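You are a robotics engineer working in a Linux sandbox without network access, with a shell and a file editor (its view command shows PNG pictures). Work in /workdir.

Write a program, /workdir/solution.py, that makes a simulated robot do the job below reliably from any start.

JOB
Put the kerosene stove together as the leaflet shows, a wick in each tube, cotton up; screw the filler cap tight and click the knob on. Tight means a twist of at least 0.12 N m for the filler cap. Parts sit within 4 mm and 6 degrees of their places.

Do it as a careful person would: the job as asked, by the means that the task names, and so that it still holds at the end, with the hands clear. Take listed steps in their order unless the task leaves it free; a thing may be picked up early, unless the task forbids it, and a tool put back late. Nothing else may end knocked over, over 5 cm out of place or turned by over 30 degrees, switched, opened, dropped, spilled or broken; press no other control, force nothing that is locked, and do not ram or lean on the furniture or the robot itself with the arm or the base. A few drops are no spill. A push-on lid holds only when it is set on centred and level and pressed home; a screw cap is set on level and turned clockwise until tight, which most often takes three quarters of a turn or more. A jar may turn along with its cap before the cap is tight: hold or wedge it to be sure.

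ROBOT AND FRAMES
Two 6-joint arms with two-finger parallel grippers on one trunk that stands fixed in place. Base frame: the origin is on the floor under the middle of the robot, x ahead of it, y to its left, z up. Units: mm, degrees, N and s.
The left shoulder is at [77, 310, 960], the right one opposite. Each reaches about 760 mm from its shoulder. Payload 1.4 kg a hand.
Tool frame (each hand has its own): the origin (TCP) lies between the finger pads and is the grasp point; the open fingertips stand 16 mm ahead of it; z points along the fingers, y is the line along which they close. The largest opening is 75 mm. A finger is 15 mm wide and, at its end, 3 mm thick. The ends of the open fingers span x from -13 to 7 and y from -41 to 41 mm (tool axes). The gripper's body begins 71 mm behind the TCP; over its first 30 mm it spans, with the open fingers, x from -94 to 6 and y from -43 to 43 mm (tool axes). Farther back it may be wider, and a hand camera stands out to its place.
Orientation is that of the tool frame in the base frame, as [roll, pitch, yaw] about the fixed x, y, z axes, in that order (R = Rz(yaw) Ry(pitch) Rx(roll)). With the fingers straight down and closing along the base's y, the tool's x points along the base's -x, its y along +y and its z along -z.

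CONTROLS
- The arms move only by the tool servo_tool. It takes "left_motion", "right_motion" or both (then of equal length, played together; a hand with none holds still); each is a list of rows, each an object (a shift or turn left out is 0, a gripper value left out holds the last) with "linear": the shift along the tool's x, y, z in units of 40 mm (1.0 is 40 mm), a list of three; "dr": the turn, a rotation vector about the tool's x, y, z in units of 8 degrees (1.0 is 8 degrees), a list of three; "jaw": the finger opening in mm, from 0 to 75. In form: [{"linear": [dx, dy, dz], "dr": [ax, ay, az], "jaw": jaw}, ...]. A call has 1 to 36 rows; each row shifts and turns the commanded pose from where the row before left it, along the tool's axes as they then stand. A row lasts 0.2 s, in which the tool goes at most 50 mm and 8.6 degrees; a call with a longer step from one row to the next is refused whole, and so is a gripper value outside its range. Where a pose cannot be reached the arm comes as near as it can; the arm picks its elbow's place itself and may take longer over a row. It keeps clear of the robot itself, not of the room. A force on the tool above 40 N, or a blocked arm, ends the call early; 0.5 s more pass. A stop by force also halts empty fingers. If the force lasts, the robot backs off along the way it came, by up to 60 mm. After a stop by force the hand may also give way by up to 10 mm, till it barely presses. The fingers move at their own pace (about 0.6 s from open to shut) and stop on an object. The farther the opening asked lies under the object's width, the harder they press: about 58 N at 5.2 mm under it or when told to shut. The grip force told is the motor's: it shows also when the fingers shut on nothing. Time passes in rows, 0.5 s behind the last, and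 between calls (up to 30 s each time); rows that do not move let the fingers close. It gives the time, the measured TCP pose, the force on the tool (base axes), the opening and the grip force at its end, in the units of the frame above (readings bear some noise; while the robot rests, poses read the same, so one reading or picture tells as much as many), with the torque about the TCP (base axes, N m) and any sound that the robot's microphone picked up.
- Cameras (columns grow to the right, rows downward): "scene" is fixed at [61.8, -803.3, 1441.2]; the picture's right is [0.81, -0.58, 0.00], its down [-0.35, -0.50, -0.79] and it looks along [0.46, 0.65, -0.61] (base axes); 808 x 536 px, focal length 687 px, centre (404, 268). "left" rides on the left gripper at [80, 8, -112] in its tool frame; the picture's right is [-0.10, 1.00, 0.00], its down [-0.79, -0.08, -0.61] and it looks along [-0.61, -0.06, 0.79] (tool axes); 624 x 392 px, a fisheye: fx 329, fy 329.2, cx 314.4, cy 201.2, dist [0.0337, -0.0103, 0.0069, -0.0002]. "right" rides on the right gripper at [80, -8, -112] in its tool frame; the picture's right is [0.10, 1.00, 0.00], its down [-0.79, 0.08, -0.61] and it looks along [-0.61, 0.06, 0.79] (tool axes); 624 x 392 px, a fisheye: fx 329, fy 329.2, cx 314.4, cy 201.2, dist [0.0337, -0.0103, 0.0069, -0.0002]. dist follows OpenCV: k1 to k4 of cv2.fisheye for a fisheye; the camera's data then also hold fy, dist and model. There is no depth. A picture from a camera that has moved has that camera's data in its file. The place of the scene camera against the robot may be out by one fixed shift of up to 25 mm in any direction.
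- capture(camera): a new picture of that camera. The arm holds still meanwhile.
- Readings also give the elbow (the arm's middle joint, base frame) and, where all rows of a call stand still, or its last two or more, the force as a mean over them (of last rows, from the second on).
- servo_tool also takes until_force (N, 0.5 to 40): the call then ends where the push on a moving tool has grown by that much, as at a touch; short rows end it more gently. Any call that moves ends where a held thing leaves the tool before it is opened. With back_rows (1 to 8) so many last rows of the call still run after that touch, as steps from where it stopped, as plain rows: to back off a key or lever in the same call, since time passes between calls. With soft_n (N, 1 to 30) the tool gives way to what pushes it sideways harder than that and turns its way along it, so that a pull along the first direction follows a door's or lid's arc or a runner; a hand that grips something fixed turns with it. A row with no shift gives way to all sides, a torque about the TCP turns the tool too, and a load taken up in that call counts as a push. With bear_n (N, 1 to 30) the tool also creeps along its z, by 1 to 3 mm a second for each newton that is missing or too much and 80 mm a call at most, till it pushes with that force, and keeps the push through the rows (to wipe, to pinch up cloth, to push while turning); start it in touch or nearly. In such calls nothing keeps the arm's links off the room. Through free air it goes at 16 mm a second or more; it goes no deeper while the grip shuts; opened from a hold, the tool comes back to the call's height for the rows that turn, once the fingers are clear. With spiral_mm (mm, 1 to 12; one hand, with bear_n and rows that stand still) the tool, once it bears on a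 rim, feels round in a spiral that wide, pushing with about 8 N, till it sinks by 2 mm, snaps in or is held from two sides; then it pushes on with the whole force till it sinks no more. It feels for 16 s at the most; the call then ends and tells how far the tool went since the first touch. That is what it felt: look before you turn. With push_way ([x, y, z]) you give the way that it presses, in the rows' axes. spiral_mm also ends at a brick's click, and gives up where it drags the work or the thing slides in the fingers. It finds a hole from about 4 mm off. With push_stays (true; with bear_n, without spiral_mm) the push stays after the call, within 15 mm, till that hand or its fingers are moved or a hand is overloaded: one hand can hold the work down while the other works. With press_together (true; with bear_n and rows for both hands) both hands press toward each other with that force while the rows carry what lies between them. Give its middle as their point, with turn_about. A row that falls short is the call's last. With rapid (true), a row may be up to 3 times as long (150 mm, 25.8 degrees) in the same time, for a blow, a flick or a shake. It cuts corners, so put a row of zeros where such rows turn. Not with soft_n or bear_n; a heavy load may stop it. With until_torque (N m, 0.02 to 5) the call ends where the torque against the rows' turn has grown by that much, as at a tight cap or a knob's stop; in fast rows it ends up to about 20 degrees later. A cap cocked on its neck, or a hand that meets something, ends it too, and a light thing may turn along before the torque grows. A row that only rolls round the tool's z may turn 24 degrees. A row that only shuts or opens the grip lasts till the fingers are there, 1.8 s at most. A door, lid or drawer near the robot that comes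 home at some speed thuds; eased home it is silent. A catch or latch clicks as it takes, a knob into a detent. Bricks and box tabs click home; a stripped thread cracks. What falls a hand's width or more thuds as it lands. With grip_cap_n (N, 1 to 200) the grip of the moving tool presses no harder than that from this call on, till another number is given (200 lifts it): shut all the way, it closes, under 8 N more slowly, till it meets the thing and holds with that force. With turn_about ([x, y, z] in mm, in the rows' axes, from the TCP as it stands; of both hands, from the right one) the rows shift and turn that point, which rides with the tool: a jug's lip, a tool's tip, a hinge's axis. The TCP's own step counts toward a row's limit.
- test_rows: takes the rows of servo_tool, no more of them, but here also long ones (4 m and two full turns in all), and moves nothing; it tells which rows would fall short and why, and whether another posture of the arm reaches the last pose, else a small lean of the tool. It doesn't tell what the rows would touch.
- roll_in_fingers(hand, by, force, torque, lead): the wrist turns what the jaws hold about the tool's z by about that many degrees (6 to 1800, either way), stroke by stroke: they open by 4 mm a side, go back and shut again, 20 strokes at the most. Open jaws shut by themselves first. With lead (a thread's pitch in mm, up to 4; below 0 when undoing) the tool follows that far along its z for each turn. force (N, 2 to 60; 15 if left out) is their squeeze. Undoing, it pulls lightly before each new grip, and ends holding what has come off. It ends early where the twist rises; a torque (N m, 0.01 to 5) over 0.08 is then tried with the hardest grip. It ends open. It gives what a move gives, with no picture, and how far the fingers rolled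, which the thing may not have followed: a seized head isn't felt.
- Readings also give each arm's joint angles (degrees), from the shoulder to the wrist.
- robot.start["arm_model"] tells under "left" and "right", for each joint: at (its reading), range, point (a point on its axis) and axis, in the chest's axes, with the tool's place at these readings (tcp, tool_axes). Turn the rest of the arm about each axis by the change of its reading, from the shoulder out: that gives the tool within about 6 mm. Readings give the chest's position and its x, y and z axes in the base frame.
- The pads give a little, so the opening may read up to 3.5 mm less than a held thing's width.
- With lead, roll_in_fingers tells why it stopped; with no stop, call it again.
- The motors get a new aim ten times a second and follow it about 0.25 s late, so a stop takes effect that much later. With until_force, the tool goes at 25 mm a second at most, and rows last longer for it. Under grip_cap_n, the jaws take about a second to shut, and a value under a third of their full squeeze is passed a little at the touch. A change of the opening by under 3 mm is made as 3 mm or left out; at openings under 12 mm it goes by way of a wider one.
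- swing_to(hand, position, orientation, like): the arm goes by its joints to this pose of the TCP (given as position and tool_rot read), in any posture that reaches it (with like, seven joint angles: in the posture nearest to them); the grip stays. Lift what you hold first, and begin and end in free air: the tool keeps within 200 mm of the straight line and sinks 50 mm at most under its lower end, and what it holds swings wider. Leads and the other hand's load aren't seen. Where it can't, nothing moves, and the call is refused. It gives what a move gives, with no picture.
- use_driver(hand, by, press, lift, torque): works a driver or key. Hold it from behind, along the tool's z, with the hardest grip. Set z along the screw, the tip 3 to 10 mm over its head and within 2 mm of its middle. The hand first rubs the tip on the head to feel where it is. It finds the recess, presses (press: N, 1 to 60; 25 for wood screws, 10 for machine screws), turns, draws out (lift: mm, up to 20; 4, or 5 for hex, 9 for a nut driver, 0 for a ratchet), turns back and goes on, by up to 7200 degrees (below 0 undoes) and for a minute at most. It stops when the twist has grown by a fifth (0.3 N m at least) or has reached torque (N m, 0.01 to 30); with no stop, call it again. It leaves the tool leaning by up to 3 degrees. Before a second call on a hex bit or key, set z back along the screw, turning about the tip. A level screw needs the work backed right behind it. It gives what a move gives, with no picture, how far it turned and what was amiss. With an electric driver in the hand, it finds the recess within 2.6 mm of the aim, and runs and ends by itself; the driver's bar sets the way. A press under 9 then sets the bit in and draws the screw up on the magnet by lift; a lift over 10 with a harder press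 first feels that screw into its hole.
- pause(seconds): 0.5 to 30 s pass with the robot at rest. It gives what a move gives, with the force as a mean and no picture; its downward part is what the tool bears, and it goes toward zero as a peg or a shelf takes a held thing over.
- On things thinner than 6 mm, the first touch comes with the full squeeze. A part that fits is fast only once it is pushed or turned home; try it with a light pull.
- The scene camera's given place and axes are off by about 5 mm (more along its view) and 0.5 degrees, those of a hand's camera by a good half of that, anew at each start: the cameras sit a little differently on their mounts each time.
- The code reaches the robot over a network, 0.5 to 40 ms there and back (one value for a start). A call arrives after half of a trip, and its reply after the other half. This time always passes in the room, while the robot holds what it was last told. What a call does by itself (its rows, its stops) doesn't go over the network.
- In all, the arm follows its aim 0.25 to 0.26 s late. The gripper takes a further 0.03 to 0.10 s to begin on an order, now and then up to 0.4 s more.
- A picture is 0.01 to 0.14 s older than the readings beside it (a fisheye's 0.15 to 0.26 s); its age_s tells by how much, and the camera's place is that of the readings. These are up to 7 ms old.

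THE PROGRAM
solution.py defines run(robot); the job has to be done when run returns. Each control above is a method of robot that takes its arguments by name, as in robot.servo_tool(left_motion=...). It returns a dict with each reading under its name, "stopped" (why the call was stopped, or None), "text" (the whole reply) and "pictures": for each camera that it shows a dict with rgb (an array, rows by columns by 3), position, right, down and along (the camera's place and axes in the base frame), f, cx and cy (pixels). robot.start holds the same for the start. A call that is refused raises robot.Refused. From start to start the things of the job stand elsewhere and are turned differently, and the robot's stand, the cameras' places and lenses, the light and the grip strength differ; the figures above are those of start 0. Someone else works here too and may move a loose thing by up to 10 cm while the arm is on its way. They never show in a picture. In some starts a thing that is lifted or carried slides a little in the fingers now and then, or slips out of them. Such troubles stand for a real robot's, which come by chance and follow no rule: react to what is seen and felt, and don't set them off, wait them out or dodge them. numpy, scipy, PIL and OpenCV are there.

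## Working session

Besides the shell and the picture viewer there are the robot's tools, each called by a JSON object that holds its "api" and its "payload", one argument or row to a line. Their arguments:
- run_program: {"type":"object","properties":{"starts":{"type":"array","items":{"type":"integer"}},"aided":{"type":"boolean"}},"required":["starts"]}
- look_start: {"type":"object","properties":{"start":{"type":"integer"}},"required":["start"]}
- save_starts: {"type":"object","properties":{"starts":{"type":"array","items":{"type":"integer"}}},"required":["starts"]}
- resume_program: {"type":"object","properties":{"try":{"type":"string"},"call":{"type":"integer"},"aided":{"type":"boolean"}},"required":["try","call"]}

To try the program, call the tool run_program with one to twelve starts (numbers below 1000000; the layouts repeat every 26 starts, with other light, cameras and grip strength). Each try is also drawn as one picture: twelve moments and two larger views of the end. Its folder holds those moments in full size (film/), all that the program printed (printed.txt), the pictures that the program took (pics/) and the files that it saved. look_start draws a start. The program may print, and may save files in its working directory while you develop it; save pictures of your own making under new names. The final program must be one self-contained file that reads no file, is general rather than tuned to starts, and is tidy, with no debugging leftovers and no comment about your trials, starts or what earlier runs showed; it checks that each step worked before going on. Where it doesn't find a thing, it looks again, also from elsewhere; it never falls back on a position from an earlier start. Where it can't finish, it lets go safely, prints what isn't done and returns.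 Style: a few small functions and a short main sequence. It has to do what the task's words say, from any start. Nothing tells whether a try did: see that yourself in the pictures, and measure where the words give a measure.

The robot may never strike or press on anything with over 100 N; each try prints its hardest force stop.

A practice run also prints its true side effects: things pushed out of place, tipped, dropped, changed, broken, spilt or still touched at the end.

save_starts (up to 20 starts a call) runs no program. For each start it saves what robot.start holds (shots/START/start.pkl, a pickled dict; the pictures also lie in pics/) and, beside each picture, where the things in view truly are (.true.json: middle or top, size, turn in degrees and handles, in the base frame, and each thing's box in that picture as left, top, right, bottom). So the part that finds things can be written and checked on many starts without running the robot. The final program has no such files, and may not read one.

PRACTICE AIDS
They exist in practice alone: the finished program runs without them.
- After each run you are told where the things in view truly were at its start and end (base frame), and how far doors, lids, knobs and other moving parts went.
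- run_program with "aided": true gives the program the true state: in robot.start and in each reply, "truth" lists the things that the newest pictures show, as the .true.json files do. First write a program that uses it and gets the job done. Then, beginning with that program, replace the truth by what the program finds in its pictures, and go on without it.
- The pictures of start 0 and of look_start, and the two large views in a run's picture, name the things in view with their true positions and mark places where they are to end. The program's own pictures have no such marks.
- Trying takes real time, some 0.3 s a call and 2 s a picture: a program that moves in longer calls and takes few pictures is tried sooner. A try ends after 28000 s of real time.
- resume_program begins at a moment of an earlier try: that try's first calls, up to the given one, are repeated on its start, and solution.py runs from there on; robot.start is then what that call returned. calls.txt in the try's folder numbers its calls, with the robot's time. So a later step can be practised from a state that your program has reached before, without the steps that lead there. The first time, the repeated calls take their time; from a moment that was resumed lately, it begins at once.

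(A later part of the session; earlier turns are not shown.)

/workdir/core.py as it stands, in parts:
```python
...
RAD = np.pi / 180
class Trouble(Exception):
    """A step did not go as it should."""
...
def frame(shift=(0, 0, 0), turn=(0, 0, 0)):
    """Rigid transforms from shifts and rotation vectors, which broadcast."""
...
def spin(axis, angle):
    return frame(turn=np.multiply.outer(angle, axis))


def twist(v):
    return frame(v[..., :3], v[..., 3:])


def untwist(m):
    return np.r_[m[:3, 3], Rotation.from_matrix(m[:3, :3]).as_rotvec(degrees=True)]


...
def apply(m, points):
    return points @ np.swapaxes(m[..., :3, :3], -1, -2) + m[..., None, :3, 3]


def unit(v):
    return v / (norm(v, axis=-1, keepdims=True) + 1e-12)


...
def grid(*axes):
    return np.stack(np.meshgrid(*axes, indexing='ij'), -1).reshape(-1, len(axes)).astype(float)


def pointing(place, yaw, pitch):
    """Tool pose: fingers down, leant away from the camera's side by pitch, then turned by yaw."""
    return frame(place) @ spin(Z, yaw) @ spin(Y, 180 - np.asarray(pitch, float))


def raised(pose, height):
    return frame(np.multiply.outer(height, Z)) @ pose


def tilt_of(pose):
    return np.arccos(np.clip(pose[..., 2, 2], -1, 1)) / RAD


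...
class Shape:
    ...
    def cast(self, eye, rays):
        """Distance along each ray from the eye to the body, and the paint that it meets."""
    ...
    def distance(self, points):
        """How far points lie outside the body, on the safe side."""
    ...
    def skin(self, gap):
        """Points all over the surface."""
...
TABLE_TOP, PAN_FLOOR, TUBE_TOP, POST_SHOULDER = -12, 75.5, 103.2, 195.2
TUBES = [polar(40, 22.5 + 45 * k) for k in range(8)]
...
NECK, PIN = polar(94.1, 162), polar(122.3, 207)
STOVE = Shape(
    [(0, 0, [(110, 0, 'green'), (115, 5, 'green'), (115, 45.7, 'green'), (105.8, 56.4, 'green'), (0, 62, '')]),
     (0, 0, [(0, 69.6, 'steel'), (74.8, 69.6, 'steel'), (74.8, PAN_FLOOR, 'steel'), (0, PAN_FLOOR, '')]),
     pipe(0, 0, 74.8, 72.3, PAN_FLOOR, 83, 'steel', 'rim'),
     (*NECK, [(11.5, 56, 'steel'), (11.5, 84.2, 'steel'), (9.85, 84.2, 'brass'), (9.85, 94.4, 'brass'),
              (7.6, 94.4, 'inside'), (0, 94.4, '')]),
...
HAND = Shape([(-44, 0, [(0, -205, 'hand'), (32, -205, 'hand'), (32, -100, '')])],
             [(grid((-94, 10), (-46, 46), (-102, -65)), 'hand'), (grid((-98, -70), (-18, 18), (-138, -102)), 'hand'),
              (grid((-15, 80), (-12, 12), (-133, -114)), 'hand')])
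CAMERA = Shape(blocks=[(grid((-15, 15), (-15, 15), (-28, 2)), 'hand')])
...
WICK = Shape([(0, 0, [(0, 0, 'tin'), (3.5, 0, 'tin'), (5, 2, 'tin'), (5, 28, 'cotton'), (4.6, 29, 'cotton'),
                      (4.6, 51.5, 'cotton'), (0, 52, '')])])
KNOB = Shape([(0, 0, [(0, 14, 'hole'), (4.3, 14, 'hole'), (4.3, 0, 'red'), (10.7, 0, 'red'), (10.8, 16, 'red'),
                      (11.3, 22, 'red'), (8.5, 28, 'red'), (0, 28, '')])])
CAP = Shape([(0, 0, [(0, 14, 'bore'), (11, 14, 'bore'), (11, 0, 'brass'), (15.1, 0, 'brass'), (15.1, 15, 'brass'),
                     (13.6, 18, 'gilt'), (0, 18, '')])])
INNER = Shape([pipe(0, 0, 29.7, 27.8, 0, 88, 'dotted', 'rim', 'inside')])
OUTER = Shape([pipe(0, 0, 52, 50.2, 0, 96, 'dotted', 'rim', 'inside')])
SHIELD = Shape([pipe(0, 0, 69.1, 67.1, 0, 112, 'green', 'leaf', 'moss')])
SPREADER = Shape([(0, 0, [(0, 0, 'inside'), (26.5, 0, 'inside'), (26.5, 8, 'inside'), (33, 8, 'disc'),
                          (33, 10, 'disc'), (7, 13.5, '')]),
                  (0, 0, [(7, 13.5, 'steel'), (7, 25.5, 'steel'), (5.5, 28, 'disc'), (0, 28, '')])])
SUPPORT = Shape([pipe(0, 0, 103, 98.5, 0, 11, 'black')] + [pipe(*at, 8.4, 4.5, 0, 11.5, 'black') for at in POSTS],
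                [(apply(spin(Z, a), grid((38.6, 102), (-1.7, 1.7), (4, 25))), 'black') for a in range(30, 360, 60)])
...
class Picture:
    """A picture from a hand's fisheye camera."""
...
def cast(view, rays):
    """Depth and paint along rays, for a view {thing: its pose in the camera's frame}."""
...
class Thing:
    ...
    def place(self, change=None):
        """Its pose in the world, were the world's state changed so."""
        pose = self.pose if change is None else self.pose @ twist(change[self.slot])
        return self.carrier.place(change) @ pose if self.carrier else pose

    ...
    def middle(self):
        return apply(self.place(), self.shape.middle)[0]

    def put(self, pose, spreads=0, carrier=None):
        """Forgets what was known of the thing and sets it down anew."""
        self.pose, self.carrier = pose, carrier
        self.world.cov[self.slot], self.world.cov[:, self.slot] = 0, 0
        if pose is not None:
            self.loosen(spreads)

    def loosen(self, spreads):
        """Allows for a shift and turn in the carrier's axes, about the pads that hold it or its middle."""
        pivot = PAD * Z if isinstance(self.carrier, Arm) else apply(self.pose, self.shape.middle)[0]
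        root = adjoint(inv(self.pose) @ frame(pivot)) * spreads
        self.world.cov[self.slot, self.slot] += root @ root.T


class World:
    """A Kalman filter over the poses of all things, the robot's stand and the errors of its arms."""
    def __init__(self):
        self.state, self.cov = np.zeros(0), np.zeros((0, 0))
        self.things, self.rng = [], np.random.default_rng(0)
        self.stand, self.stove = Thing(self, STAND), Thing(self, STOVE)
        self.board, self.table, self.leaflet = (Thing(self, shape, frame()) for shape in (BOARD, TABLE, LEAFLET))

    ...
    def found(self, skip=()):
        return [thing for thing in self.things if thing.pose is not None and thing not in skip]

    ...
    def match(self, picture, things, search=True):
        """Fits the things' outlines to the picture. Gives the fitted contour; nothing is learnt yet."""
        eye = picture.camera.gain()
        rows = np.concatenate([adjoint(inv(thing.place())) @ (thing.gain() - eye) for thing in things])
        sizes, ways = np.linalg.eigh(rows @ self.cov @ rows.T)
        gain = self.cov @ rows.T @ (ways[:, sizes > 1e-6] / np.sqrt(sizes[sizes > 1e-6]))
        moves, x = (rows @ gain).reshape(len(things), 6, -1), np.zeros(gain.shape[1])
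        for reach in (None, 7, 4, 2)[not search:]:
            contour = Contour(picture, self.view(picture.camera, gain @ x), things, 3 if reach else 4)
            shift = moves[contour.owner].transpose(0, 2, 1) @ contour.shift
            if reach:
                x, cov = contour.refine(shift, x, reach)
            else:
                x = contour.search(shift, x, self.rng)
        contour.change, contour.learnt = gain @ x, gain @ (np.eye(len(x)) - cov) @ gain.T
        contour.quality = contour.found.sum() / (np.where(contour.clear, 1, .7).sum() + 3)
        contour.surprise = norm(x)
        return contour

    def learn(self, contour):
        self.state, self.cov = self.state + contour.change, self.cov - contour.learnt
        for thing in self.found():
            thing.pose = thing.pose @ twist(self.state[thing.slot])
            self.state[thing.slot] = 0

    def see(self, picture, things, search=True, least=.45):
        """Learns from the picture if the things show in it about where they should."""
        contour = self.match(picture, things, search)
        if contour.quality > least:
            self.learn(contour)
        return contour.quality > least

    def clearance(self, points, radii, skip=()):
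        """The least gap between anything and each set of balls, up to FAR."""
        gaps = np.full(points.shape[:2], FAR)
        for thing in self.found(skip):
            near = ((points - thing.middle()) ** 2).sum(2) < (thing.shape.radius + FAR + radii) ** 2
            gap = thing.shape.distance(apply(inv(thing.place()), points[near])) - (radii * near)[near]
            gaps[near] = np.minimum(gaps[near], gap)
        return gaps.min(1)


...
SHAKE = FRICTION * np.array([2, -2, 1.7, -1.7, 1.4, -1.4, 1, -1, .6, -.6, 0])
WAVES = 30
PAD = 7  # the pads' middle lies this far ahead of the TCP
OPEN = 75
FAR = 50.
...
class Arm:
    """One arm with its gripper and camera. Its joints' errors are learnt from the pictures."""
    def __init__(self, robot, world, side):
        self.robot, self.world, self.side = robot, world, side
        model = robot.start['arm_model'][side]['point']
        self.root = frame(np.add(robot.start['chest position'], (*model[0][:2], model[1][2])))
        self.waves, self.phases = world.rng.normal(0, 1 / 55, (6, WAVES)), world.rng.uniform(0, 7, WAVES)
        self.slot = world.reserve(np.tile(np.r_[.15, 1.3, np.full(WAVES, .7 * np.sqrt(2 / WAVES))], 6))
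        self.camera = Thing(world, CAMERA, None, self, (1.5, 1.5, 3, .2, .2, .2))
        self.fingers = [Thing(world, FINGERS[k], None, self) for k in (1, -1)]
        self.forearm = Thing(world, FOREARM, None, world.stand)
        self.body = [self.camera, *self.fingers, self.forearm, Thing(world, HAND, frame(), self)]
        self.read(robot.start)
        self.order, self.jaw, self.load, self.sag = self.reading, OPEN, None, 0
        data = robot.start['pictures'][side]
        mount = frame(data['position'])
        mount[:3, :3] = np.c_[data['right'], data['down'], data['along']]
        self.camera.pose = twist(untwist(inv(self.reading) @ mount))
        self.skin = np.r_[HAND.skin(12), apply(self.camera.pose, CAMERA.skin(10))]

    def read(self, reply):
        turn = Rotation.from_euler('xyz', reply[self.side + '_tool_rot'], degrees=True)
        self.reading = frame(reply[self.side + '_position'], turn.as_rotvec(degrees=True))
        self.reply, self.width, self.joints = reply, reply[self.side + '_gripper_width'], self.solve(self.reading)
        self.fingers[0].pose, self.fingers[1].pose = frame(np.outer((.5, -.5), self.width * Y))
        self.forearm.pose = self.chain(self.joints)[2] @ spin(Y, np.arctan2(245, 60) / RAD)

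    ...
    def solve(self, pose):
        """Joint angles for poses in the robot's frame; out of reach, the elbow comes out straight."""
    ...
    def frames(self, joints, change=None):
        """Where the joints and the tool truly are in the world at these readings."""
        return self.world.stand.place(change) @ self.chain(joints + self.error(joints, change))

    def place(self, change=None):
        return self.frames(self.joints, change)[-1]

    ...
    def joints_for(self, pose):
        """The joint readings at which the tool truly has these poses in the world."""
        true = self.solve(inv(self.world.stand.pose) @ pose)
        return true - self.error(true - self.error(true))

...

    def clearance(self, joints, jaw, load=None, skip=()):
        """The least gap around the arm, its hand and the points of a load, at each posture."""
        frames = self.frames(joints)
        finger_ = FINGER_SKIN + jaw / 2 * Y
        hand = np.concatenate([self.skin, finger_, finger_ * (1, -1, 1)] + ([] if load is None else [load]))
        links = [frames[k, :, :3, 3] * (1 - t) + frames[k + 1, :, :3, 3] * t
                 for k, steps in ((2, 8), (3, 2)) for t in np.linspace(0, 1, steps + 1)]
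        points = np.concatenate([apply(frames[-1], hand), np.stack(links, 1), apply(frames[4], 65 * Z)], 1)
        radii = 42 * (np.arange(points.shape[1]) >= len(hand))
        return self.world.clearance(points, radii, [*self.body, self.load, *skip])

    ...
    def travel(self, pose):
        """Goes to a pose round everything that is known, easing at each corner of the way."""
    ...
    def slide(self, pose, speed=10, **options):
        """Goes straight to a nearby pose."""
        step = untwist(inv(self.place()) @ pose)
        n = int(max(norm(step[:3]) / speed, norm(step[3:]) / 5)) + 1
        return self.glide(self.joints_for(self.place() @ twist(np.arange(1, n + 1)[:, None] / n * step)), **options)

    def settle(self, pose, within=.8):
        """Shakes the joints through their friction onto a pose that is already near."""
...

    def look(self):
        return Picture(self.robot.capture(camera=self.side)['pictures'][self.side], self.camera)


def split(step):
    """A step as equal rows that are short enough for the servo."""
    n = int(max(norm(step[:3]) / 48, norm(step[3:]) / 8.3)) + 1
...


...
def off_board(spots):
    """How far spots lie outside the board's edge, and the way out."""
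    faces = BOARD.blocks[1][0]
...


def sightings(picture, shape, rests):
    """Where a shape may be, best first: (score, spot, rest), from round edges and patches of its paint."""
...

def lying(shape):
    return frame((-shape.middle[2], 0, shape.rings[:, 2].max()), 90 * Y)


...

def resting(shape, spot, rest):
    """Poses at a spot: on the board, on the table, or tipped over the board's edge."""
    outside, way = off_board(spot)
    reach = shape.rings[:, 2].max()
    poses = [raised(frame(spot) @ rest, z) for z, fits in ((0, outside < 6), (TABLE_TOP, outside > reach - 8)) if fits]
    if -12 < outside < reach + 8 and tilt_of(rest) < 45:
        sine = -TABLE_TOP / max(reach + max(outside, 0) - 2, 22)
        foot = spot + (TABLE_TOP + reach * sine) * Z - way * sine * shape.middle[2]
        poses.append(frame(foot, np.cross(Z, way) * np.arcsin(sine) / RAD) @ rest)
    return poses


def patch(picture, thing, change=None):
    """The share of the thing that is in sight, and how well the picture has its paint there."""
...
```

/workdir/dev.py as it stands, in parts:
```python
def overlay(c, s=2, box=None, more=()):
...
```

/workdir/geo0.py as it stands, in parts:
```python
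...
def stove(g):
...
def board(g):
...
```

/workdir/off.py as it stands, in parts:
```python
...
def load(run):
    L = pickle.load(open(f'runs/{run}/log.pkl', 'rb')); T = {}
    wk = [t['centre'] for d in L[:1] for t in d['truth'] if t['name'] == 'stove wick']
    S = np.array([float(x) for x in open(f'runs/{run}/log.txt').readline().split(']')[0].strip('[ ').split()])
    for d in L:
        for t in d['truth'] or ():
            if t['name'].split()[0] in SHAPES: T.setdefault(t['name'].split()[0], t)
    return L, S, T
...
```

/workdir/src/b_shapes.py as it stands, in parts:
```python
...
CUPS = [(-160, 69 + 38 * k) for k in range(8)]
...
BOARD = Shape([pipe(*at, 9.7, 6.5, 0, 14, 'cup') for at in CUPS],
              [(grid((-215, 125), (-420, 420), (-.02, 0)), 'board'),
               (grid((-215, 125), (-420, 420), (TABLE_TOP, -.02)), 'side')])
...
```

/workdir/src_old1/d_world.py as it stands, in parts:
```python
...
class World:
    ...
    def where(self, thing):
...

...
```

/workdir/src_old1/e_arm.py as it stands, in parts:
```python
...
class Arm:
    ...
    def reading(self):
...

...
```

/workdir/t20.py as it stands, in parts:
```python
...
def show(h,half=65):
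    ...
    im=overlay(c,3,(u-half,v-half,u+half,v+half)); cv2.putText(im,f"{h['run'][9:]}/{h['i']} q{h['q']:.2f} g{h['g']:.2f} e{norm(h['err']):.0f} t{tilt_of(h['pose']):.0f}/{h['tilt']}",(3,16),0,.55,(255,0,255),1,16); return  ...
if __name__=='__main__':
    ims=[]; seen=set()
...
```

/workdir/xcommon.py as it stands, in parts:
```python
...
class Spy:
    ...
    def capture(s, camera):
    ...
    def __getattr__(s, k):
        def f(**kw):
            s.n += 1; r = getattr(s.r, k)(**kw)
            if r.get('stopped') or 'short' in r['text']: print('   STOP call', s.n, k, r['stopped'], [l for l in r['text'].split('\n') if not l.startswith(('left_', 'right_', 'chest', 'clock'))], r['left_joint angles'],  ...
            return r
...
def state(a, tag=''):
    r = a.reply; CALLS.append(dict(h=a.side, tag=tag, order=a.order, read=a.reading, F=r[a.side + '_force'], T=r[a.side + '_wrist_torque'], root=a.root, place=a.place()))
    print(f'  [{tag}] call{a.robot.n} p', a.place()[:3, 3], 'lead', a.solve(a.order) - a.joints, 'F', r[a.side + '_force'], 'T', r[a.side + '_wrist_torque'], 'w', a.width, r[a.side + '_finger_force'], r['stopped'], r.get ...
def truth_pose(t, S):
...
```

```bash
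cd /workdir
mv src/f_plan.py src/g_plan.py
cat > mk.sh <<'EOF'
#!/bin/sh
# ./mk.sh            -> final solution.py ;  ./mk.sh extra.py ... -> core + extras
cd /workdir; cat src/[a-z]_*.py > core.py; cat core.py "$@" > solution.py; python3 -c "import ast;ast.parse(open('solution.py').read())"
EOF
python3 - <<'EOF'
import re
s=open('src/d_world.py').read()
s=s.replace('''        contour.quality = contour.found.sum() / (np.where(contour.clear, 1, .7).sum() + 3)
        contour.surprise = norm(x)
        return contour
''','''        contour.quality = contour.found.sum() / (np.where(contour.clear, 1, .7).sum() + 3)
        contour.surprise = norm(x)
        return contour
''')
s=s.replace('''    def see(self, picture, things, search=True, least=.45):
        """Learns from the picture if the things show in it about where they should."""
        contour = self.match(picture, things, search)
        if contour.quality > least:
            self.learn(contour)
        return contour.quality > least

    def clearance(self, points, radii, skip=()):
        """The least gap between anything and each set of balls, up to FAR."""
        gaps = np.full(points.shape[:2], FAR)
        for thing in self.found(skip):
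            near = ((points - thing.middle()) ** 2).sum(2) < (thing.shape.radius + FAR + radii) ** 2
            gap = thing.shape.distance(apply(inv(thing.place()), points[near])) - (radii * near)[near]
            gaps[near] = np.minimum(gaps[near], gap)
        return gaps.min(1)
''','''    def see(self, picture, things, jolt=None, least=.35):
        """Learns from the picture where the things are. The first may have been jolted by such spreads."""
        contour, cov = self.match(picture, things), self.cov.copy()
        if jolt is not None:
            things[0].loosen(jolt)
            jolted = self.match(picture, things)
            contour, self.cov = (jolted, self.cov) if jolted.quality > contour.quality + .05 else (contour, cov)
        if contour.quality > least:
            self.learn(contour)
        return contour.quality

    def clearance(self, points, radii, skip=(), easy=()):
        """The least gap between anything and each set of balls, up to FAR. Gaps to easy things count fourfold."""
        gaps = np.full(points.shape[:2], FAR)
        for thing in self.found(skip):
            near = ((points - thing.middle()) ** 2).sum(2) < (thing.shape.radius + FAR + radii) ** 2
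            gap = thing.shape.distance(apply(inv(thing.place()), points[near])) - (radii * near)[near]
            gaps[near] = np.minimum(gaps[near], gap * (4 if thing in easy else 1))
        return gaps.min(1)
''')
s=s.replace('''        self.things, self.rng = [], np.random.default_rng(0)
''','''        self.things, self.arms, self.rng = [], [], np.random.default_rng(0)
''')
open('src/d_world.py','w').write(s)
s=open('src/e_arm.py').read()
s=s.replace("def clearance(self, joints, jaw, load=None, skip=()):","def clearance(self, joints, jaw, load=None, skip=(), easy=()):")
s=s.replace("[*self.body, self.load, *skip])","[*self.body, self.load, *skip], easy)")
s=s.replace('''        self.skin = np.r_[HAND.skin(12), apply(self.camera.pose, CAMERA.skin(10))]
''','''        self.skin = np.r_[HAND.skin(12), apply(self.camera.pose, CAMERA.skin(10))]
        world.arms.append(self)

    def other(self):
        return self.world.arms[self is self.world.arms[0]]
''')
s=s.replace('''    def look(self):
        return Picture(self.robot.capture(camera=self.side)['pictures'][self.side], self.camera)
''','''    def pose_at(self, posture):
        """The tool's pose for a posture of the left arm, which the right one mirrors."""
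        return self.frames(np.multiply(posture, (np.sign(self.root[1, 3]), 1, 1, 1, 1, 1)))[-1]

    def park(self):
        if norm((self.place() - self.pose_at(PARKED))[:3, 3]) > 40:
            self.travel(self.pose_at(PARKED))

    def look(self):
        return Picture(self.robot.capture(camera=self.side)['pictures'][self.side], self.camera)

    def glance(self):
        """Takes a picture, and learns from it where the hand and the stove are."""
        world, picture = self.world, self.look()
        world.stove.loosen((.2, .2, 0, 0, 0, .1))
        world.see(picture, [world.stove, world.board], (8, 8, 0, 0, 0, 4))
        return picture
''')
s=s.replace('''WAVES = 30
''','''PARKED, PEERING = (35, -15, 5, 82, 0, 0), (-20, -12, 2, 84, 0, 0)
WAVES = 30
''')
open('src/e_arm.py','w').write(s)
EOF
cat > src/g_plan.py <<'EOF'
# ---------------------------------------------------------------- choosing postures

def strain(arm, tools, rise, jaw, skip=(), easy=(), least=2):
    """How awkward it is to come straight down onto each of these tool poses; infinite if it can't be done."""
    joints = arm.joints_for(np.array([raised(tools, h) for h in np.linspace(0, rise, 4 if rise else 1)]))
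    slack = arm.slack(joints).min(0)
    gap = np.where(slack > 3, FAR, 0)
    for stage in joints:
        ok = gap > least
        gap[ok] = np.minimum(gap[ok], arm.clearance(stage[ok], jaw, None, skip, easy))
    posture = (((joints[0] - (0, 20, 0, 45, 0, 0)) / 110) ** 2).sum(-1)
    return np.where(gap > least, 12 / np.maximum(slack, 1) + 12 / np.maximum(gap, 1) + posture, np.inf)


def vantage(arm, points, distance, slant, rise=0, floor=0, skip=()):
    """The cost and the tool pose of a clear view of the points, from about so far and so far off the vertical."""
    world, mount, rng = arm.world, arm.camera.pose, arm.world.rng
    yaw, lean, below, far = rng.uniform((-130, -15, 12, .9), (130, 60, 30, 1.2), (500, 4)).T
    sight = mount[:3, 3] + (far * distance)[:, None] * np.c_[-np.sin(below * RAD), 0 * below, np.cos(below * RAD)]
    tools = pointing(points.mean(0), yaw, lean) @ frame(-sight)
    cost = strain(arm, tools, rise, OPEN, skip, least=30) + ((lean + below - slant) / 20) ** 2 + 3 * far
    cost[tools[:, 2, 3] < floor] = np.inf
    own, best = world.view(arm.camera), np.argsort(cost)[:30]
    for k in best[np.isfinite(cost[best])]:
        eye = inv(tools[k] @ mount)
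        view = {thing: pose if thing in arm.body else eye @ arm.camera.place() @ pose
                for thing, pose in own.items() if thing not in skip}
        seen = apply(eye, points)
        framed = abs(seen[:, :2]) < seen[:, 2:] * (1.1, .62)
        cost[k] += 8 * np.mean(~framed.all(1) | (cast(view, unit(seen))[0] < norm(seen, axis=1) - 3))
    k = best[cost[best].argmin()]
    return cost[k], tools[k]


def grip_costs(arm, part, pose, seated=False):
    """The cost of each of a part's grips, were it at this pose, and its best symmetric pose for each."""
    world, poses, kept = arm.world, pose @ part.spins, part.pose
    tools = poses[:, None] @ part.grips
    lean, roll = np.arctan2(-tools[..., 2, 0], -tools[..., 2, 2]) / RAD, np.arcsin(tools[..., 2, 1]) / RAD
    cost, ok = np.full(lean.shape, np.inf), (abs(lean - 15) < 66) & (abs(roll) < 25)
    part.pose, rise = pose, part.stages[0] + 15 if seated else HOVER
    if seated:
        tools = raised(tools, part.drop)
    cost[ok] = strain(arm, tools[ok], rise, part.width + PLAY[seated], [*arm.other().body, *[part] * seated],
                      (part, world.board, world.table))
    part.pose = kept
    cost += ((lean - 15) / 25) ** 2 + (roll / 10) ** 2 + part.dislike
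    return cost.min(0), poses[cost.argmin(0)]


def way_station(world, part):
    """A pose, chosen by chance, in which the part could rest on a free patch of the board."""
    poses = (frame(world.rng.uniform((-190, -380, 0), (-20, 60, 0), (20, 3)), world.rng.uniform(0, 360) * Z)
             @ part.rests[world.rng.integers(len(part.rests))])
    poses = poses[off_board(poses[:, :3, 3])[0] < -part.shape.radius]
    skip = [part, world.board, world.table, *world.arms[0].body, *world.arms[1].body]
    return poses[world.clearance(apply(poses, part.shape.skin(8)), 0, skip).argmax()]


def plan(world, part):
    """The next move of a part toward its seat: the arm, the grip, and the part's poses at both ends.

    Where no grip serves at both ends, the way leads over other resting poses on the board."""
    poses, options = [part.place(), part.base.place() @ part.seat], []
    for round_ in range(12):
        options += [[grip_costs(arm, part, pose, k == 1) for arm in world.arms]
                    for k, pose in enumerate(poses) if k >= len(options)]
        costs = np.array([[cost for cost, _ in option] for option in options])
        moves = (costs[:, None] + costs).reshape(len(poses), len(poses), -1)
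        total, before = dijkstra(moves.min(2) + 6, indices=1, return_predecessors=True)
        if total[0] < 24 + 6 * round_:
            to = before[0]
            k, g = np.unravel_index(moves[0, to].argmin(), costs.shape[1:])
            return world.arms[k], part.grips[g], options[0][k][1][g], options[to][k][1][g], to == 1
        poses += [way_station(world, part) for _ in range(4)]
    raise Trouble(f'no grip for the {part.name}')


EOF
cat > src/e_parts.py <<'EOF'
# ---------------------------------------------------------------- parts

UPRIGHT = frame()
ROUND = spin(Z, np.arange(0, 360, 10))
HOVER = 40
PLAY = 18, 10  # the fingers open this much wider than a part to take it, and to leave it


def lying(shape):
    return frame((-shape.middle[2], 0, shape.rings[:, 2].max()), 90 * Y)


def flipped(shape):
    return frame(2 * shape.middle[2] * Z, 180 * X)


class Part(Thing):
    """A loose part: where it belongs, how it may lie about and how it is handled.

    Pads are the points (x, y, z, yaw) that it may be held at, best first. Stages are the heights over
    its seat at which it is lined up; from the height of drop it is let go. Spins leave it as it is."""

    def __init__(self, world, name, shape, seat, pads, width, weight, stages, rests=(UPRIGHT,), spins=ROUND,
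                 base=None, drop=0, force=200):
        super().__init__(world, shape)
        self.name, self.seat, self.base, self.rests, self.spins = name, frame(seat), base or world.stove, rests, spins
        self.width, self.weight, self.stages, self.drop, self.force = width, weight, stages, drop, force
        pads, leans = np.array(pads, float)[:, None], np.arange(-180, 180, 10)
        grips = spin(Z, pads[..., 3]) @ pointing(pads[..., :3], 0, leans)
        self.grips = (grips @ frame(np.outer((-PAD, -PAD - 3), Z))[:, None, None]).reshape(-1, 4, 4)
        self.dislike = grid((0, 1.5), .3 * np.arange(len(pads)), 0 * leans).sum(1)


def stove_parts(world):
    """The parts in the leaflet's order."""
    cap = Part(world, 'filler cap', CAP, (*NECK, 84), [(0, 0, 11, 0)], 29.5, .3, (16,), (UPRIGHT, flipped(CAP)))
    knob = Part(world, 'knob', KNOB, (*PIN, 66), [(0, 0, 17, 0), (0, 0, 21, 0)], 21, .1, (17,),
                (lying(KNOB), UPRIGHT, flipped(KNOB)))
    wicks = [Part(world, f'wick {k + 1}', WICK, (*TUBES[tube], PAN_FLOOR), [(0, 0, 42, 0)], 9, 0, (32,),
                  (lying(WICK), UPRIGHT), drop=10, force=25) for k, tube in enumerate((0, 7, 1, 6, 2, 5, 3, 4))]
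    inner = Part(world, 'inner sleeve', INNER, PAN_FLOOR * Z, [(0, 0, 76, 0), (0, 0, 68, 0)], 58, 1, (56, 32),
                 (UPRIGHT, lying(INNER)), np.r_[ROUND, ROUND @ flipped(INNER)])
    spreader = Part(world, 'flame spreader', SPREADER, 80 * Z, [(0, 0, 24, 0)], 13, .3, (13,), base=inner)
    outer = Part(world, 'outer sleeve', OUTER, PAN_FLOOR * Z, [(0, 51.5, 86, 0)], 3, 1.5, (114, 56, 32))
    shield = Part(world, 'heat shield', SHIELD, PAN_FLOOR * Z, [(0, 68.5, 102, 0)], 3, 2.5, (136, 40, 12))
    support = Part(world, 'pan support', SUPPORT, POST_SHOULDER * Z,
                   [(r, 0, 16, yaw) for r in (-50, 50) for yaw in (30, 90)], 3.5, 3.3, (17,), spins=ROUND[::12])
    return cap, knob, wicks, inner, spreader, outer, shield, support


EOF
python3 - <<'EOF'
s=open('/workdir/src/f_find.py').read()
a=s.index('def lying(shape)'); b=s.index('def resting(')
s=s[:a]+s[b:]
s+='''def score(picture, part):
    """How well the part shows in the picture near its pose, and the pose at which it does."""
    contour = part.world.match(picture, [part])
    share, paint = patch(picture, part, contour.change)
    return (contour.quality + .3 * paint) * min(1, share / .6), part.place(contour.change)


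def unsure(part, pose, shift):
    """Spreads of a part that rests at about this pose."""
    tipped = 5 < tilt_of(pose) < 45
    return shift, shift, .5 + 2 * tipped, 5 * tipped, 5 * tipped, 10


def identify(picture, part, least):
    """Puts the part where the picture shows it best, or nowhere. Gives the score."""
    part.put(None)
    leads, fits = sightings(picture, part.shape, part.rests), [(least, None)]
    for rest in part.rests:
        yaws = range(0, 360, 30) if abs(tilt_of(rest) - 90) < 45 else range(0, 360 // len(part.spins), 20)
        spots = [spot for _, spot, own in leads if own is rest]
        spots = [spot for k, spot in enumerate(spots) if all(norm(spot - other) > 8 for other in spots[:k])]
        for spot, yaw in product(spots[:2 + (len(yaws) == 1)], yaws):
            for pose in resting(part.shape, spot, spin(Z, yaw) @ rest):
                part.put(pose, unsure(part, pose, 3 + min(part.shape.radius, 40) / 4))
                value, fit = score(picture, part)
                fits.append((value - .04 * (5 < tilt_of(pose) < 45), fit))
    value, pose = max(fits, key=lambda fit: fit[0])
    part.put(pose, 0 if pose is None else unsure(part, pose, 2))
    return value


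def view(world, points, distance):
    """A picture of some points from well above the board, by the arm that is better placed for it."""
    views = [(*vantage(arm, points, distance, 30, floor=165, skip=arm.other().body), arm) for arm in world.arms]
    cost, pose, arm = min(views, key=lambda option: option[0])
    if np.isinf(cost):
        raise Trouble('no place to look from')
    arm.other().park()
    arm.jaw = OPEN
    arm.travel(pose)
    return arm.glance()


def survey(world, parts, spots):
    """Looks round each spot for the parts, then makes sure of each from nearer."""
    leads = {part: [] for part in parts}
    for spot in spots:
        picture = view(world, spot + grid((-120, -40, 40, 120), (-100, 0, 100), (10,)), 380)
        for part in parts:
            leads[part].append((identify(picture, part, .45), part.pose))
        for part in parts:
            part.put(None)
    for part in parts:
        for _, pose in sorted(leads[part], key=lambda lead: -lead[0])[:2]:
            if pose is not None and part.pose is None:
                points = apply(pose, part.shape.skin(part.shape.radius / 3)) + 4 * Z
                identify(view(world, points, 280), part, .65)
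                if part.pose is not None and norm(part.middle() - points.mean(0)) > 60:
                    part.put(None)


def find(world, parts, near=None):
    """Finds the parts: first near a spot, if one is given, then all over the board and beside it."""
    rounds = [[(-80, y, 0) for y in (260, 20, -200, -420)], [(-40, y, 0) for y in (-520, -310, -100, 140, 380)]]
    for spots in ([] if near is None else [[near * (1, 1, 0)]]) + 2 * rounds:
        survey(world, parts, spots)
        parts = [part for part in parts if part.pose is None]
        if not parts:
            return
    raise Trouble('not found: ' + ', '.join(part.name for part in parts))


def find_stove(world):
    """Calibrates the cameras on the fingers, and learns from the stove where the robot stands."""
    for arm in sorted(world.arms, key=lambda arm: -abs(arm.reading[1, 3])):
        arm.travel(arm.pose_at(PEERING))
        world.see(arm.look(), arm.fingers)
    for arm, shift in product(world.arms * 2, [(0, 0, 0)]):
        picture, stand, fits = arm.look(), world.stand.pose, [(.5, None)]
        spots = [spot for _, spot, _ in sightings(picture, STOVE, [UPRIGHT])[:3]]
        world.stove.put(UPRIGHT, (1, 1, 0, 0, 0, .5))
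        for spot in spots * 3:
            world.stand.put(frame(-spot) @ stand, (15, 15, 5, .2, .2, 2))
            contour = world.match(picture, [world.stove, world.board])
            fits.append((contour.quality, world.stand.place(contour.change)))
        pose = max(fits, key=lambda fit: fit[0])[1]
        world.stand.put(stand if pose is None else pose, (8, 8, 3, .2, .2, 1))
        if pose is not None:
            return [arm.glance() for arm in (arm, arm.other())]
        world.stove.put(None)
    raise Trouble('not found: stove')


'''
open('/workdir/src/f_find.py','w').write(s)
EOF
cat > src/h_move.py <<'EOF'
# ---------------------------------------------------------------- moving parts

SLIP = 3, .3, 3, 1, 6, 1  # spreads of a slide in the fingers


def approach(arm, part, grip):
    """Brings the open fingers round the part, making sure on the way that it is still there."""
    world, was = arm.world, part.middle()
    arm.other().park()
    arm.jaw = min(OPEN, part.width + PLAY[0])
    arm.travel(raised(part.place() @ grip, HOVER))
    for height in (12, 0, 0):
        picture = arm.glance()
        quality = world.see(picture, [part], unsure(part, part.place(), 8))
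        if quality + .3 * patch(picture, part)[1] < .45 or norm(part.middle() - was) > 12:
            part.put(None)
            raise Trouble(f'the {part.name} is not where it was')
        goal = raised(part.place() @ grip, height)
        if norm((arm.place() - goal)[:3, 3]) > 1.5:
            arm.slide(goal)
            arm.settle(goal, 1.2)


def pick(arm, part, grip):
    approach(arm, part, grip)
    miss = untwist(inv(arm.place()) @ part.place() @ grip)
    arm.grip(0, part.force)
    if abs(arm.width - part.width) > 2.5:
        part.put(None)
        raise Trouble(f'the grip on the {part.name} failed')
    part.put(twist(miss * (1, 0, 1, 0, 1, 0)) @ inv(grip), (.7, .3, .7, .7, 1.5, .7), arm)
    arm.load, arm.source = part, arm.place()
    arm.slide(raised(arm.place(), HOVER))
    inspect([arm], part)


def inspect(eyes, part):
    """Looks how the part sits in the hand."""
    arm = part.carrier
    part.loosen(np.divide(SLIP, 10))
    for eye in eyes:
        picture = eye.glance()
        if part.base is not arm.world.stove:
            arm.world.see(picture, [part.base])
        arm.world.see(picture, [part], SLIP)


def onlookers(arm, part, goal):
    """Brings the other hand's camera to where it sees the part go in. Gives the arms that can look."""
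    reach = part.shape.rings[:, 2].max()
    points = apply(goal @ ROUND[::3], np.array([(reach + 6, 0, part.stages[-1] + h) for h in (0, 10)])).reshape(-1, 3)
    cost, pose = vantage(arm.other(), points, 280 + reach / 2, 60, part.stages[0] + 15)
    if np.isfinite(cost):
        arm.other().jaw = OPEN
        arm.other().travel(pose)
    return [arm, arm.other()][:1 + np.isfinite(cost)]


def insert(arm, part, goal):
    """Lines the part up over its seat, stage by stage, and lowers it; where it catches, tries again."""
    world, goal = arm.world, inv(part.base.place()) @ goal

    def tool(height, aside=(0, 0, 0)):
        return frame(aside) @ raised(part.base.place() @ goal, height) @ inv(part.pose)

    def miss(height):
        return (part.place() - raised(part.base.place() @ goal, height))[:3, 3]
    arm.travel(tool(part.stages[0] + 15))
    eyes = onlookers(arm, part, part.base.place() @ goal) if part.weight else [arm]
    inspect(eyes, part)
    for attempt in range(5):
        for height in part.stages[-1 if attempt else 0:]:
            arm.slide(tool(height))
            for _ in range(4):
                arm.settle(tool(height), .4)
                inspect(eyes, part)
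                if norm(miss(height)[:2]) < (.7 if height == part.stages[-1] else 2):
                    break
        aside = np.r_[world.rng.normal(0, 1.2, 2), 0] * (attempt > 1)
        arm.slide(tool(part.drop - 3, aside), 4)
        inspect(eyes, part)
        if miss(part.drop)[2] < 3:
            return eyes
    raise Trouble(f'the {part.name} does not go in')


def let_go(arm, pose, spreads=0, carrier=None):
    """Opens the hand and lifts it off its load, which is then taken to rest at this pose."""
    part = arm.load
    arm.grip(min(OPEN, part.width + PLAY[1]))
    arm.load = None
    part.put(pose, spreads, carrier)
    arm.slide(raised(arm.place(), HOVER))


def set_down(arm, part, goal):
    """Rests the part on the board, to be taken again in another grip."""
    arm.travel(raised(goal, HOVER) @ inv(part.pose))
    for height in (6, -1):
        inspect([arm], part)
        arm.slide(raised(goal, height) @ inv(part.pose), 5)
        arm.settle(raised(goal, height) @ inv(part.pose), 2)
    let_go(arm, goal, unsure(part, goal, 2))


def seated(eyes, part):
    """Whether the pictures show the part in its place."""
    quality = max([part.world.see(eye.glance(), [part], (3, 3, 8, 3, 3, 0)) for eye in eyes])
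    off = inv(part.seat) @ part.pose
    return quality > .35 and norm(apply(off, part.shape.middle)[0] - part.shape.middle) < 4 and tilt_of(off) < 6


def move(world, part):
    """Moves a part one step toward its seat. Gives whether it has got there."""
    arm, grip, pose, goal, final = plan(world, part)
    part.put(pose, unsure(part, pose, 2))
    pick(arm, part, grip)
    if not final:
        return set_down(arm, part, goal)
    eyes = insert(arm, part, goal)
    let_go(arm, part.seat, (1, 1, 1, 1, 1, 1), part.base)
    return seated(eyes, part)


EOF
./mk.sh && python3 -c "import core"
```

```text
(no output)
```

```bash
cd /workdir && python3 - <<'EOF'
s=open('src/g_plan.py').read()
s=s.replace('''    world, poses, kept = arm.world, pose @ part.spins, part.pose
''','''    world, poses = arm.world, pose @ part.spins
''')
s=s.replace('''    part.pose, rise = pose, part.stages[0] + 15 if seated else HOVER
    if seated:
        tools = raised(tools, part.drop)
    cost[ok] = strain(arm, tools[ok], rise, part.width + PLAY[seated], [*arm.other().body, *[part] * seated],
                      (part, world.board, world.table))
    part.pose = kept
''','''    part.put(pose)
    cost[ok] = strain(arm, raised(tools[ok], part.drop * seated), part.stages[0] + 15 if seated else HOVER,
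                      min(OPEN, part.width + PLAY[seated]), arm.other().body, (part, world.board, world.table))
''')
s=s.replace('''    raise Trouble(f'no grip for''','''    part.put(poses[0])
    raise Trouble(f'no grip for''')
open('src/g_plan.py','w').write(s)
s=open('src/h_move.py').read().replace('inspect(','examine(')
open('src/h_move.py','w').write(s)
EOF
cat > xlog.py <<'EOF'

# ================= development logging
import pickle, time, builtins, functools, traceback
np.set_printoptions(precision=1, suppress=True, linewidth=200)
_out = open('log.txt', 'w'); _t0 = time.time()
def log(*a): builtins.print(*a, file=_out, flush=True)
def print(*a): builtins.print(*a); log('PRINT', *a)
class G_: robot = None; world = None; pic = None; cs = []; n = 0; S = None; LOG = []
def notes(r): return [l for l in r['text'].split('\n') if not l.startswith(('left_', 'right_', 'chest', 'clock'))]
class Spy:
    def __init__(s, robot): s.r = robot; s.start = robot.start; s.truth = robot.start.get('truth'); s.n = 0; s.last = None; s.Refused = robot.Refused; G_.robot = s
    def capture(s, camera):
        c = s.r.capture(camera=camera); s.n += 1; s.truth = c.get('truth'); s.last = dict(c['pictures'][camera]); return c
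    def __getattr__(s, k):
        def f(**kw):
            s.n += 1; r = getattr(s.r, k)(**kw)
            if r.get('stopped') or notes(r): log('   NOTE call', s.n, r['stopped'], notes(r), *([r['left_joint angles'], r['right_joint angles']] if r['stopped'] else []))
            return r
        return f
def nm(t): return getattr(t, 'name', None) or {id(STOVE): 'stove', id(BOARD): 'board'}.get(id(t.shape), 'finger')
def flush_pic():
    if G_.cs: cv2.imwrite(f'o{G_.n:03d}.jpg', overlay(G_.cs[0], 2, None, G_.cs[1:]), [1, 80])
    G_.cs = []
_look = Arm.look
def look_(a):
    flush_pic(); p = _look(a); G_.n += 1; G_.world = a.world; G_.fresh = a; return p
Arm.look = look_
def terr(part):
    if not G_.robot.truth or not hasattr(part, 'name') or G_.S is None: return ''
    key = part.name.split()[-1] if not part.name.startswith('wick') else 'wick'
    key = {'sleeve': part.name.split()[0]}.get(key, key)
    c = [(np.array(t['centre']) - G_.S - part.middle(), t['tilt']) for t in G_.robot.truth if key in t['name']]
    if not c: return ''
    e, t = min(c, key=lambda c: norm(c[0])); return f'true{e} t{t}/{tilt_of(part.place()):.0f}'
_see = World.see; _match = World.match
def match_(w, *a, **k):
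    c = _match(w, *a, **k); G_.ms.append(c); return c
G_.ms = []; World.match = match_
def see_(w, p, things, *a, **k):
    G_.ms = []; b = things[0].place(); pb = things[0].pose; arm = p.camera.carrier; ab = arm.place(); q = _see(w, p, things, *a, **k)
    c = [m for m in G_.ms if m.quality == q][0]; G_.cs.append(c)
    if things[0] is w.stove:
        d = G_.robot.last; d.update(h=arm.side, jaw=arm.width, truth=G_.robot.truth, tool=arm.place(), cam=arm.camera.place(), n=G_.n, things={nm(t): t.place() for t in w.found() if hasattr(t, 'name') or t is w.stove}); d['rgb'] = cv2.imencode('.png', d['rgb'])[1] if d['rgb'].ndim == 3 and KEEP else None; G_.LOG.append(d)
        if q < .5 or c is not G_.ms[0]: log(f'    p{G_.n} c{G_.robot.n} {arm.side} stove', *[f'{m.quality:.2f}' for m in G_.ms], untwist(inv(ab) @ arm.place()), untwist(w.stove.place()))
    else: log(f'    p{G_.n} c{G_.robot.n} {arm.side[0]} {nm(things[0])}', *[f'{m.quality:.2f}' for m in G_.ms], 'd', untwist(inv(pb) @ things[0].pose), 'at', things[0].middle(), terr(things[0]))
    return q
World.see = see_; KEEP = True
def traced(name, show=lambda r, *a: ''):
    f = globals()[name]
    def g(*a, **k):
        t = time.time(); log(f'> {name} c{G_.robot.n}', *[nm(x) for x in a if isinstance(x, Thing)], *[x.side for x in a if isinstance(x, Arm)])
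        r = f(*a, **k); s = show(r, *a)
        if s != '': log(f'< {name} {time.time() - t:.1f}s', s)
        return r
    globals()[name] = g
def lean_of(T): return f'(yaw {np.arctan2(-T[0,1],T[1,1])/RAD:.0f} lean {np.arctan2(-T[2,0],-T[2,2])/RAD:.0f})'
traced('plan', lambda r, *a: f'{r[0].side} pick{lean_of(r[2] @ r[1])} place{lean_of(r[3] @ r[1])} pad {(r[1] @ frame(PAD * Z))[:3, 3]} final {r[4]} {r[3][:3, 3]}')
traced('pick', lambda r, arm, *a: f'width {arm.width} force {arm.reply[arm.side + "_finger_force"]}')
traced('insert', lambda r, arm, part, g: f'eyes {len(r)} at {untwist(inv(g) @ part.place())}')
traced('seated', lambda r, e, part: f'{r} {untwist(inv(part.seat) @ part.pose)}')
traced('set_down'); traced('find', lambda *a: 'ok'); traced('find_stove', lambda r, w: -w.stand.pose[:3, 3])
_identify = identify
def identify(picture, part, least):
    v = _identify(picture, part, least)
    if part.pose is not None:
        G_.cs.append(_match(part.world, picture, [part]))
        log(f'    p{G_.n} identify {part.name} {v:.2f}', part.middle(), terr(part))
    return v
def state(a, tag=''):
    r = a.reply
    log(f'  [{tag}] c{a.robot.n} p', a.place()[:3, 3], 'lead', a.solve(a.order) - a.joints, 'F', r[a.side + '_force'], 'T', r[a.side + '_wrist_torque'], 'w', a.width, r[a.side + '_finger_force'])
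def origin(robot):
    wk = [t['centre'] for t in robot.start.get('truth') or () if t['name'] == 'stove wick']
    if wk: G_.S = np.array([wk[0][0] + 160, min(x[1] for x in wk) - 69, 752.]); log('S', G_.S, len(wk))
def guarded(body):
    def run(robot):
        origin(robot)
        try: body(Spy(robot))
        except Exception: log(traceback.format_exc()); raise
        finally: flush_pic(); pickle.dump(G_.LOG, open('log.pkl', 'wb')); log(f'END {time.time() - _t0:.0f}s cpu {time.process_time():.0f}s calls {G_.robot.n} pics {G_.n}')
    return run
def adopt(parts):
    for t in G_.robot.truth or ():
        for part in parts:
            key = {'sleeve': part.name.split()[0]}.get(part.name.split()[-1], part.name.split()[-1])
            if key in t['name'] and part.pose is None:
                part.put(frame(np.array(t['centre']) - G_.S, (t['yaw'] + 90 * (key == 'support')) * Z) @ spin(Y, t['tilt']) @ frame(-part.shape.middle), (1, 1, 0, 0, 0, 0))
EOF
cat > lg.sh <<'EOF'
#!/bin/sh
d=${1:-$(ls -d runs/* | tail -1)}; sed -E 's/np.float64//g; s/array//g; s/  */ /g; s/\[ /[/g; s/ \]/]/g; s/-0\. /0 /g; s/\.([] ])/\1/g' $d/log.txt | cut -c1-250
EOF
chmod +x lg.sh
cat > x6.py <<'EOF'
@guarded
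def run(robot):
    world = World(); world.stand.put(frame((-450, 0, -752)))
    arms = [Arm(robot, world, s) for s in ('left', 'right')]
    cap, knob, wicks, *rest = stove_parts(world)
    for wick, cup in zip(wicks, CUPS): wick.put(frame((*cup, 0)), (.3, .3, 0, .5, .5, 0))
    adopt([cap, knob, *rest])
    for p in (cap, knob, *rest): p.keep = p.pose; p.put(None)
    for w in wicks: w.keep = w.pose; w.put(None)
    find_stove(world)
    for p in (cap, knob, *rest, *wicks): p.put(p.keep, (.3, .3, 0, 0, 0, 0))
    for part in (cap, knob):
        for _ in range(3):
            if move(world, part) is not None: break
    for a in arms: a.park()
EOF
./mk.sh dev.py xlog.py x6.py && echo ok
```

```text
ok
```

{"api": "run_program", "payload": {
  "starts": [2],
  "aided": true
}}

```text
start 2: the program crashed; ended at 8 s after 7 calls; force stops 0; side effects: none; picture: runs/016_start2/film.png
truly, at the start (base frame, mm): stove wick middle [375.0, 305.0, 778.0], turned -90.0 degrees; stove wick middle [375.0, 267.0, 778.0], turned -90.0 degrees; stove wick middle [375.0, 229.0, 778.0], turned -90.0 degrees; stove wick middle [375.0, 191.0, 778.0], turned -90.0 degrees; stove wick middle [375.0, 153.0, 778.0], turned -90.0 degrees; stove wick middle [375.0, 115.0, 778.0], turned -90.0 degrees; stove wick middle [375.0, 77.0, 778.0], turned -90.0 degrees; stove wick middle [375.0, 39.0, 778.0], turned -90.0 degrees; inner burner sleeve middle [422.0, -442.0, 796.0], turned 32.0 degrees; outer burner sleeve middle [405.0, -315.0, 800.0], turned -90.0 degrees; heat shield middle [648.0, -264.0, 808.0], turned -26.0 degrees; flame spreader middle [355.0, -199.0, 766.0], turned 56.0 degrees; pan support middle [530.0, 242.0, 765.0], turned -167.0 degrees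; filler cap middle [327.0, 177.0, 761.0], turned 69.0 degrees; lever knob middle [363.0, -43.0, 763.0], turned 88.0 degrees; cream work board middle [490.0, -30.0, 753.0], turned -90.0 degrees
truly, at the end (base frame, mm): stove wick middle [375.0, 305.0, 778.0], turned -90.0 degrees; stove wick middle [375.0, 267.0, 778.0], turned -90.0 degrees; stove wick middle [375.0, 229.0, 778.0], turned -90.0 degrees; stove wick middle [375.0, 191.0, 778.0], turned -90.0 degrees; stove wick middle [375.0, 153.0, 778.0], turned -90.0 degrees; stove wick middle [375.0, 115.0, 778.0], turned -90.0 degrees; stove wick middle [375.0, 77.0, 778.0], turned -90.0 degrees; stove wick middle [375.0, 39.0, 778.0], turned -90.0 degrees; inner burner sleeve middle [422.0, -442.0, 796.0], turned 32.0 degrees; outer burner sleeve middle [405.0, -315.0, 800.0], turned -90.0 degrees; heat shield middle [648.0, -264.0, 808.0], turned -26.0 degrees; flame spreader middle [355.0, -199.0, 766.0], turned 56.0 degrees; pan support middle [530.0, 242.0, 765.0], turned -167.0 degrees; filler cap middle [327.0, 177.0, 761.0], turned 69.0 degrees; lever knob middle [363.0, -43.0, 763.0], turned 88.0 degrees; stove tank middle [533.0, -30.0, 855.0], turned -90.0 degrees
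Traceback (most recent call last):
  File "solution.py", line 1239, in run
    try: body(Spy(robot))
         ~~~~^^^^^^^^^^^^
  File "solution.py", line 1258, in run
    find_stove(world)
    ~~~~~~~~~~^^^^^^^
  File "solution.py", line 1214, in g
    if s != '': log(f'< {name} {time.time() - t:.1f}s', s)
       ^^^^^^^
ValueError: The truth value of an array with more than one element is ambiguous. Use a.any() or a.all()
```

```bash
cd /workdir && sed -i "s/        if s != '': log/        if not isinstance(s, str) or s: log/" xlog.py && cat > fake.py <<'EOF'
"""ideal offline robot without vision: checks planning on all layouts.  python3 fake.py 0 1 2 ..."""
import sys, pickle, json, time, os
import core
from core import *
np.set_printoptions(precision=1, suppress=True, linewidth=200)
class Fake:
    Refused = RuntimeError
    def __init__(s, n):
        s.start = pickle.load(open(f'shots/{n}/start.pkl', 'rb')); s.r = {k: v for k, v in s.start.items() if k != 'pictures'}; s.n = 0; s.want = 0
        s.pose = {h: frame(s.r[h + '_position'], Rotation.from_euler('xyz', s.r[h + '_tool_rot'], degrees=True).as_rotvec(degrees=True)) for h in ('left', 'right')}
        s.truth = {}
        for c in ('scene', 'left', 'right'):
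            for t in json.load(open(f'shots/{n}/pics/000_{c}.true.json'))['things']: s.truth[t['name'] + (str(t['centre'][1]) if 'wick' in t['name'] else '')] = t
    def servo_tool(s, **k):
        s.n += 1
        for h in ('left', 'right'):
            for row in k.get(h + '_motion', ()):
                s.pose[h] = s.pose[h] @ frame(np.multiply(row['linear'], 40), np.multiply(row['dr'], 8)); s.r[h + '_gripper_width'] = max(row['jaw'], s.want)
            s.r[h + '_position'] = s.pose[h][:3, 3]; s.r[h + '_tool_rot'] = Rotation.from_matrix(s.pose[h][:3, :3]).as_euler('xyz', degrees=True)
        return dict(s.r, stopped=None, text='')
core.Arm.glance = core.Arm.look = lambda a: None; core.World.see = lambda *a, **k: 1.; core.patch = lambda *a: (1, 1)
core.Arm.bend = lambda a, j, *r, **k: 0 * j; core.FRICTION = 0
def lean_of(T): return f'({np.arctan2(-T[0,1],T[1,1])/RAD:.0f},{np.arctan2(-T[2,0],-T[2,2])/RAD:.0f})'
_plan = core.plan; _on = core.onlookers
def plan_(world, part):
    t = time.time(); r = _plan(world, part); world.arms[0].robot.want = part.width
    if VERB or not part.name.startswith('wick'): print(f' {part.name.split()[0]}:{r[0].side[0]}{lean_of(r[2] @ r[1])}{lean_of(r[3] @ r[1])}' + ('' if r[4] else '*') + (f'[{time.time() - t:.0f}s]' if time.time() - t > 3 else ''), end='')
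    return r
def on_(*a):
    r = _on(*a)
    if len(r) < 2: print('!blind', end='')
    return r
core.plan = plan_; core.onlookers = on_; VERB = os.environ.get('V')
def setup(n):
    robot = Fake(n); T = robot.truth; wk = [t['centre'] for k, t in T.items() if 'wick' in k]
    sx = wk[0][0] + 160; sy = [y for y in range(-180, 21, 50) if all(abs((c[1] - y - 69) % 38) < 1 and 0 <= c[1] - y - 69 < 270 for c in wk)][0]; S = np.array([sx, sy, 752.])
    world = World(); world.stand.put(frame(-S)); world.stove.put(frame())
    for s in ('left', 'right'): Arm(robot, world, s)
    cap, knob, wicks, *rest = stove_parts(world)
    for wick, cup in zip(wicks, CUPS): wick.put(frame((*cup, 0)))
    for part in (cap, knob, *rest):
        key = {'sleeve': part.name.split()[0]}.get(part.name.split()[-1], part.name.split()[-1]); t = [t for k, t in T.items() if key in k][0]
        if 5 < t['tilt'] < 45: part.put([p for p in resting(part.shape, (np.array(t['centre']) - S) * (1, 1, 0), frame()) if tilt_of(p) > 3][0])
        else: part.put(frame(np.array(t['centre']) - S, (t['yaw'] + 90 * (key == 'support')) * Z) @ spin(Y, t['tilt']) @ frame(-part.shape.middle))
    for arm in sorted(world.arms, key=lambda arm: -abs(arm.reading[1, 3])): arm.travel(arm.pose_at(PEERING))
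    return robot, world, [cap, knob, *wicks, *rest]
if __name__ == '__main__':
    only = os.environ.get('P')
    for n in sys.argv[1:]:
        t0 = time.time(); print(n, end=':'); robot, world, parts = setup(n)
        for part in parts:
            if only and not any(o in part.name for o in only.split(',')): part.put(part.seat, 0, part.base); continue
            try:
                for _ in range(4):
                    if core.move(world, part) is not None: break
                if hasattr(core, 'tighten') and part is parts[0]: pass
            except Trouble as e:
                print(f' ##{part.name}: {e}', end=''); part.put(part.seat, 0, part.base)
                for a in world.arms: a.load = None
        print(f' | {time.time() - t0:.0f}s {robot.n} calls', flush=True)
EOF
./mk.sh dev.py xlog.py x6.py; OMP_NUM_THREADS=1 V=1 python3 fake.py 2
```

```text
2: filler:l(-1,10)(-30,10)[7s] knob:r(88,-9)(-20,80)[11s] wick:r(70,40)(30,40)[7s] wick:r(80,30)(20,30)[6s] wick:l(-90,30)(-30,30)[6s] wick:r(80,30)(30,30)[5s] wick:r(70,30)(50,30)[6s] wick:l(50,40)(-40,40)[5s] wick:l(-0,30)(-10,30)[6s] wick:l(30,30)(-60,30)[6s] inner:r(-48,30)(30,30)[18s] flame:r(56,30)(30,30)[4s] outer:r(-40,40)(50,40) heat:r(24,40)(60,40) pan:l(13,30)(-30,30) | 258s 176 calls
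```

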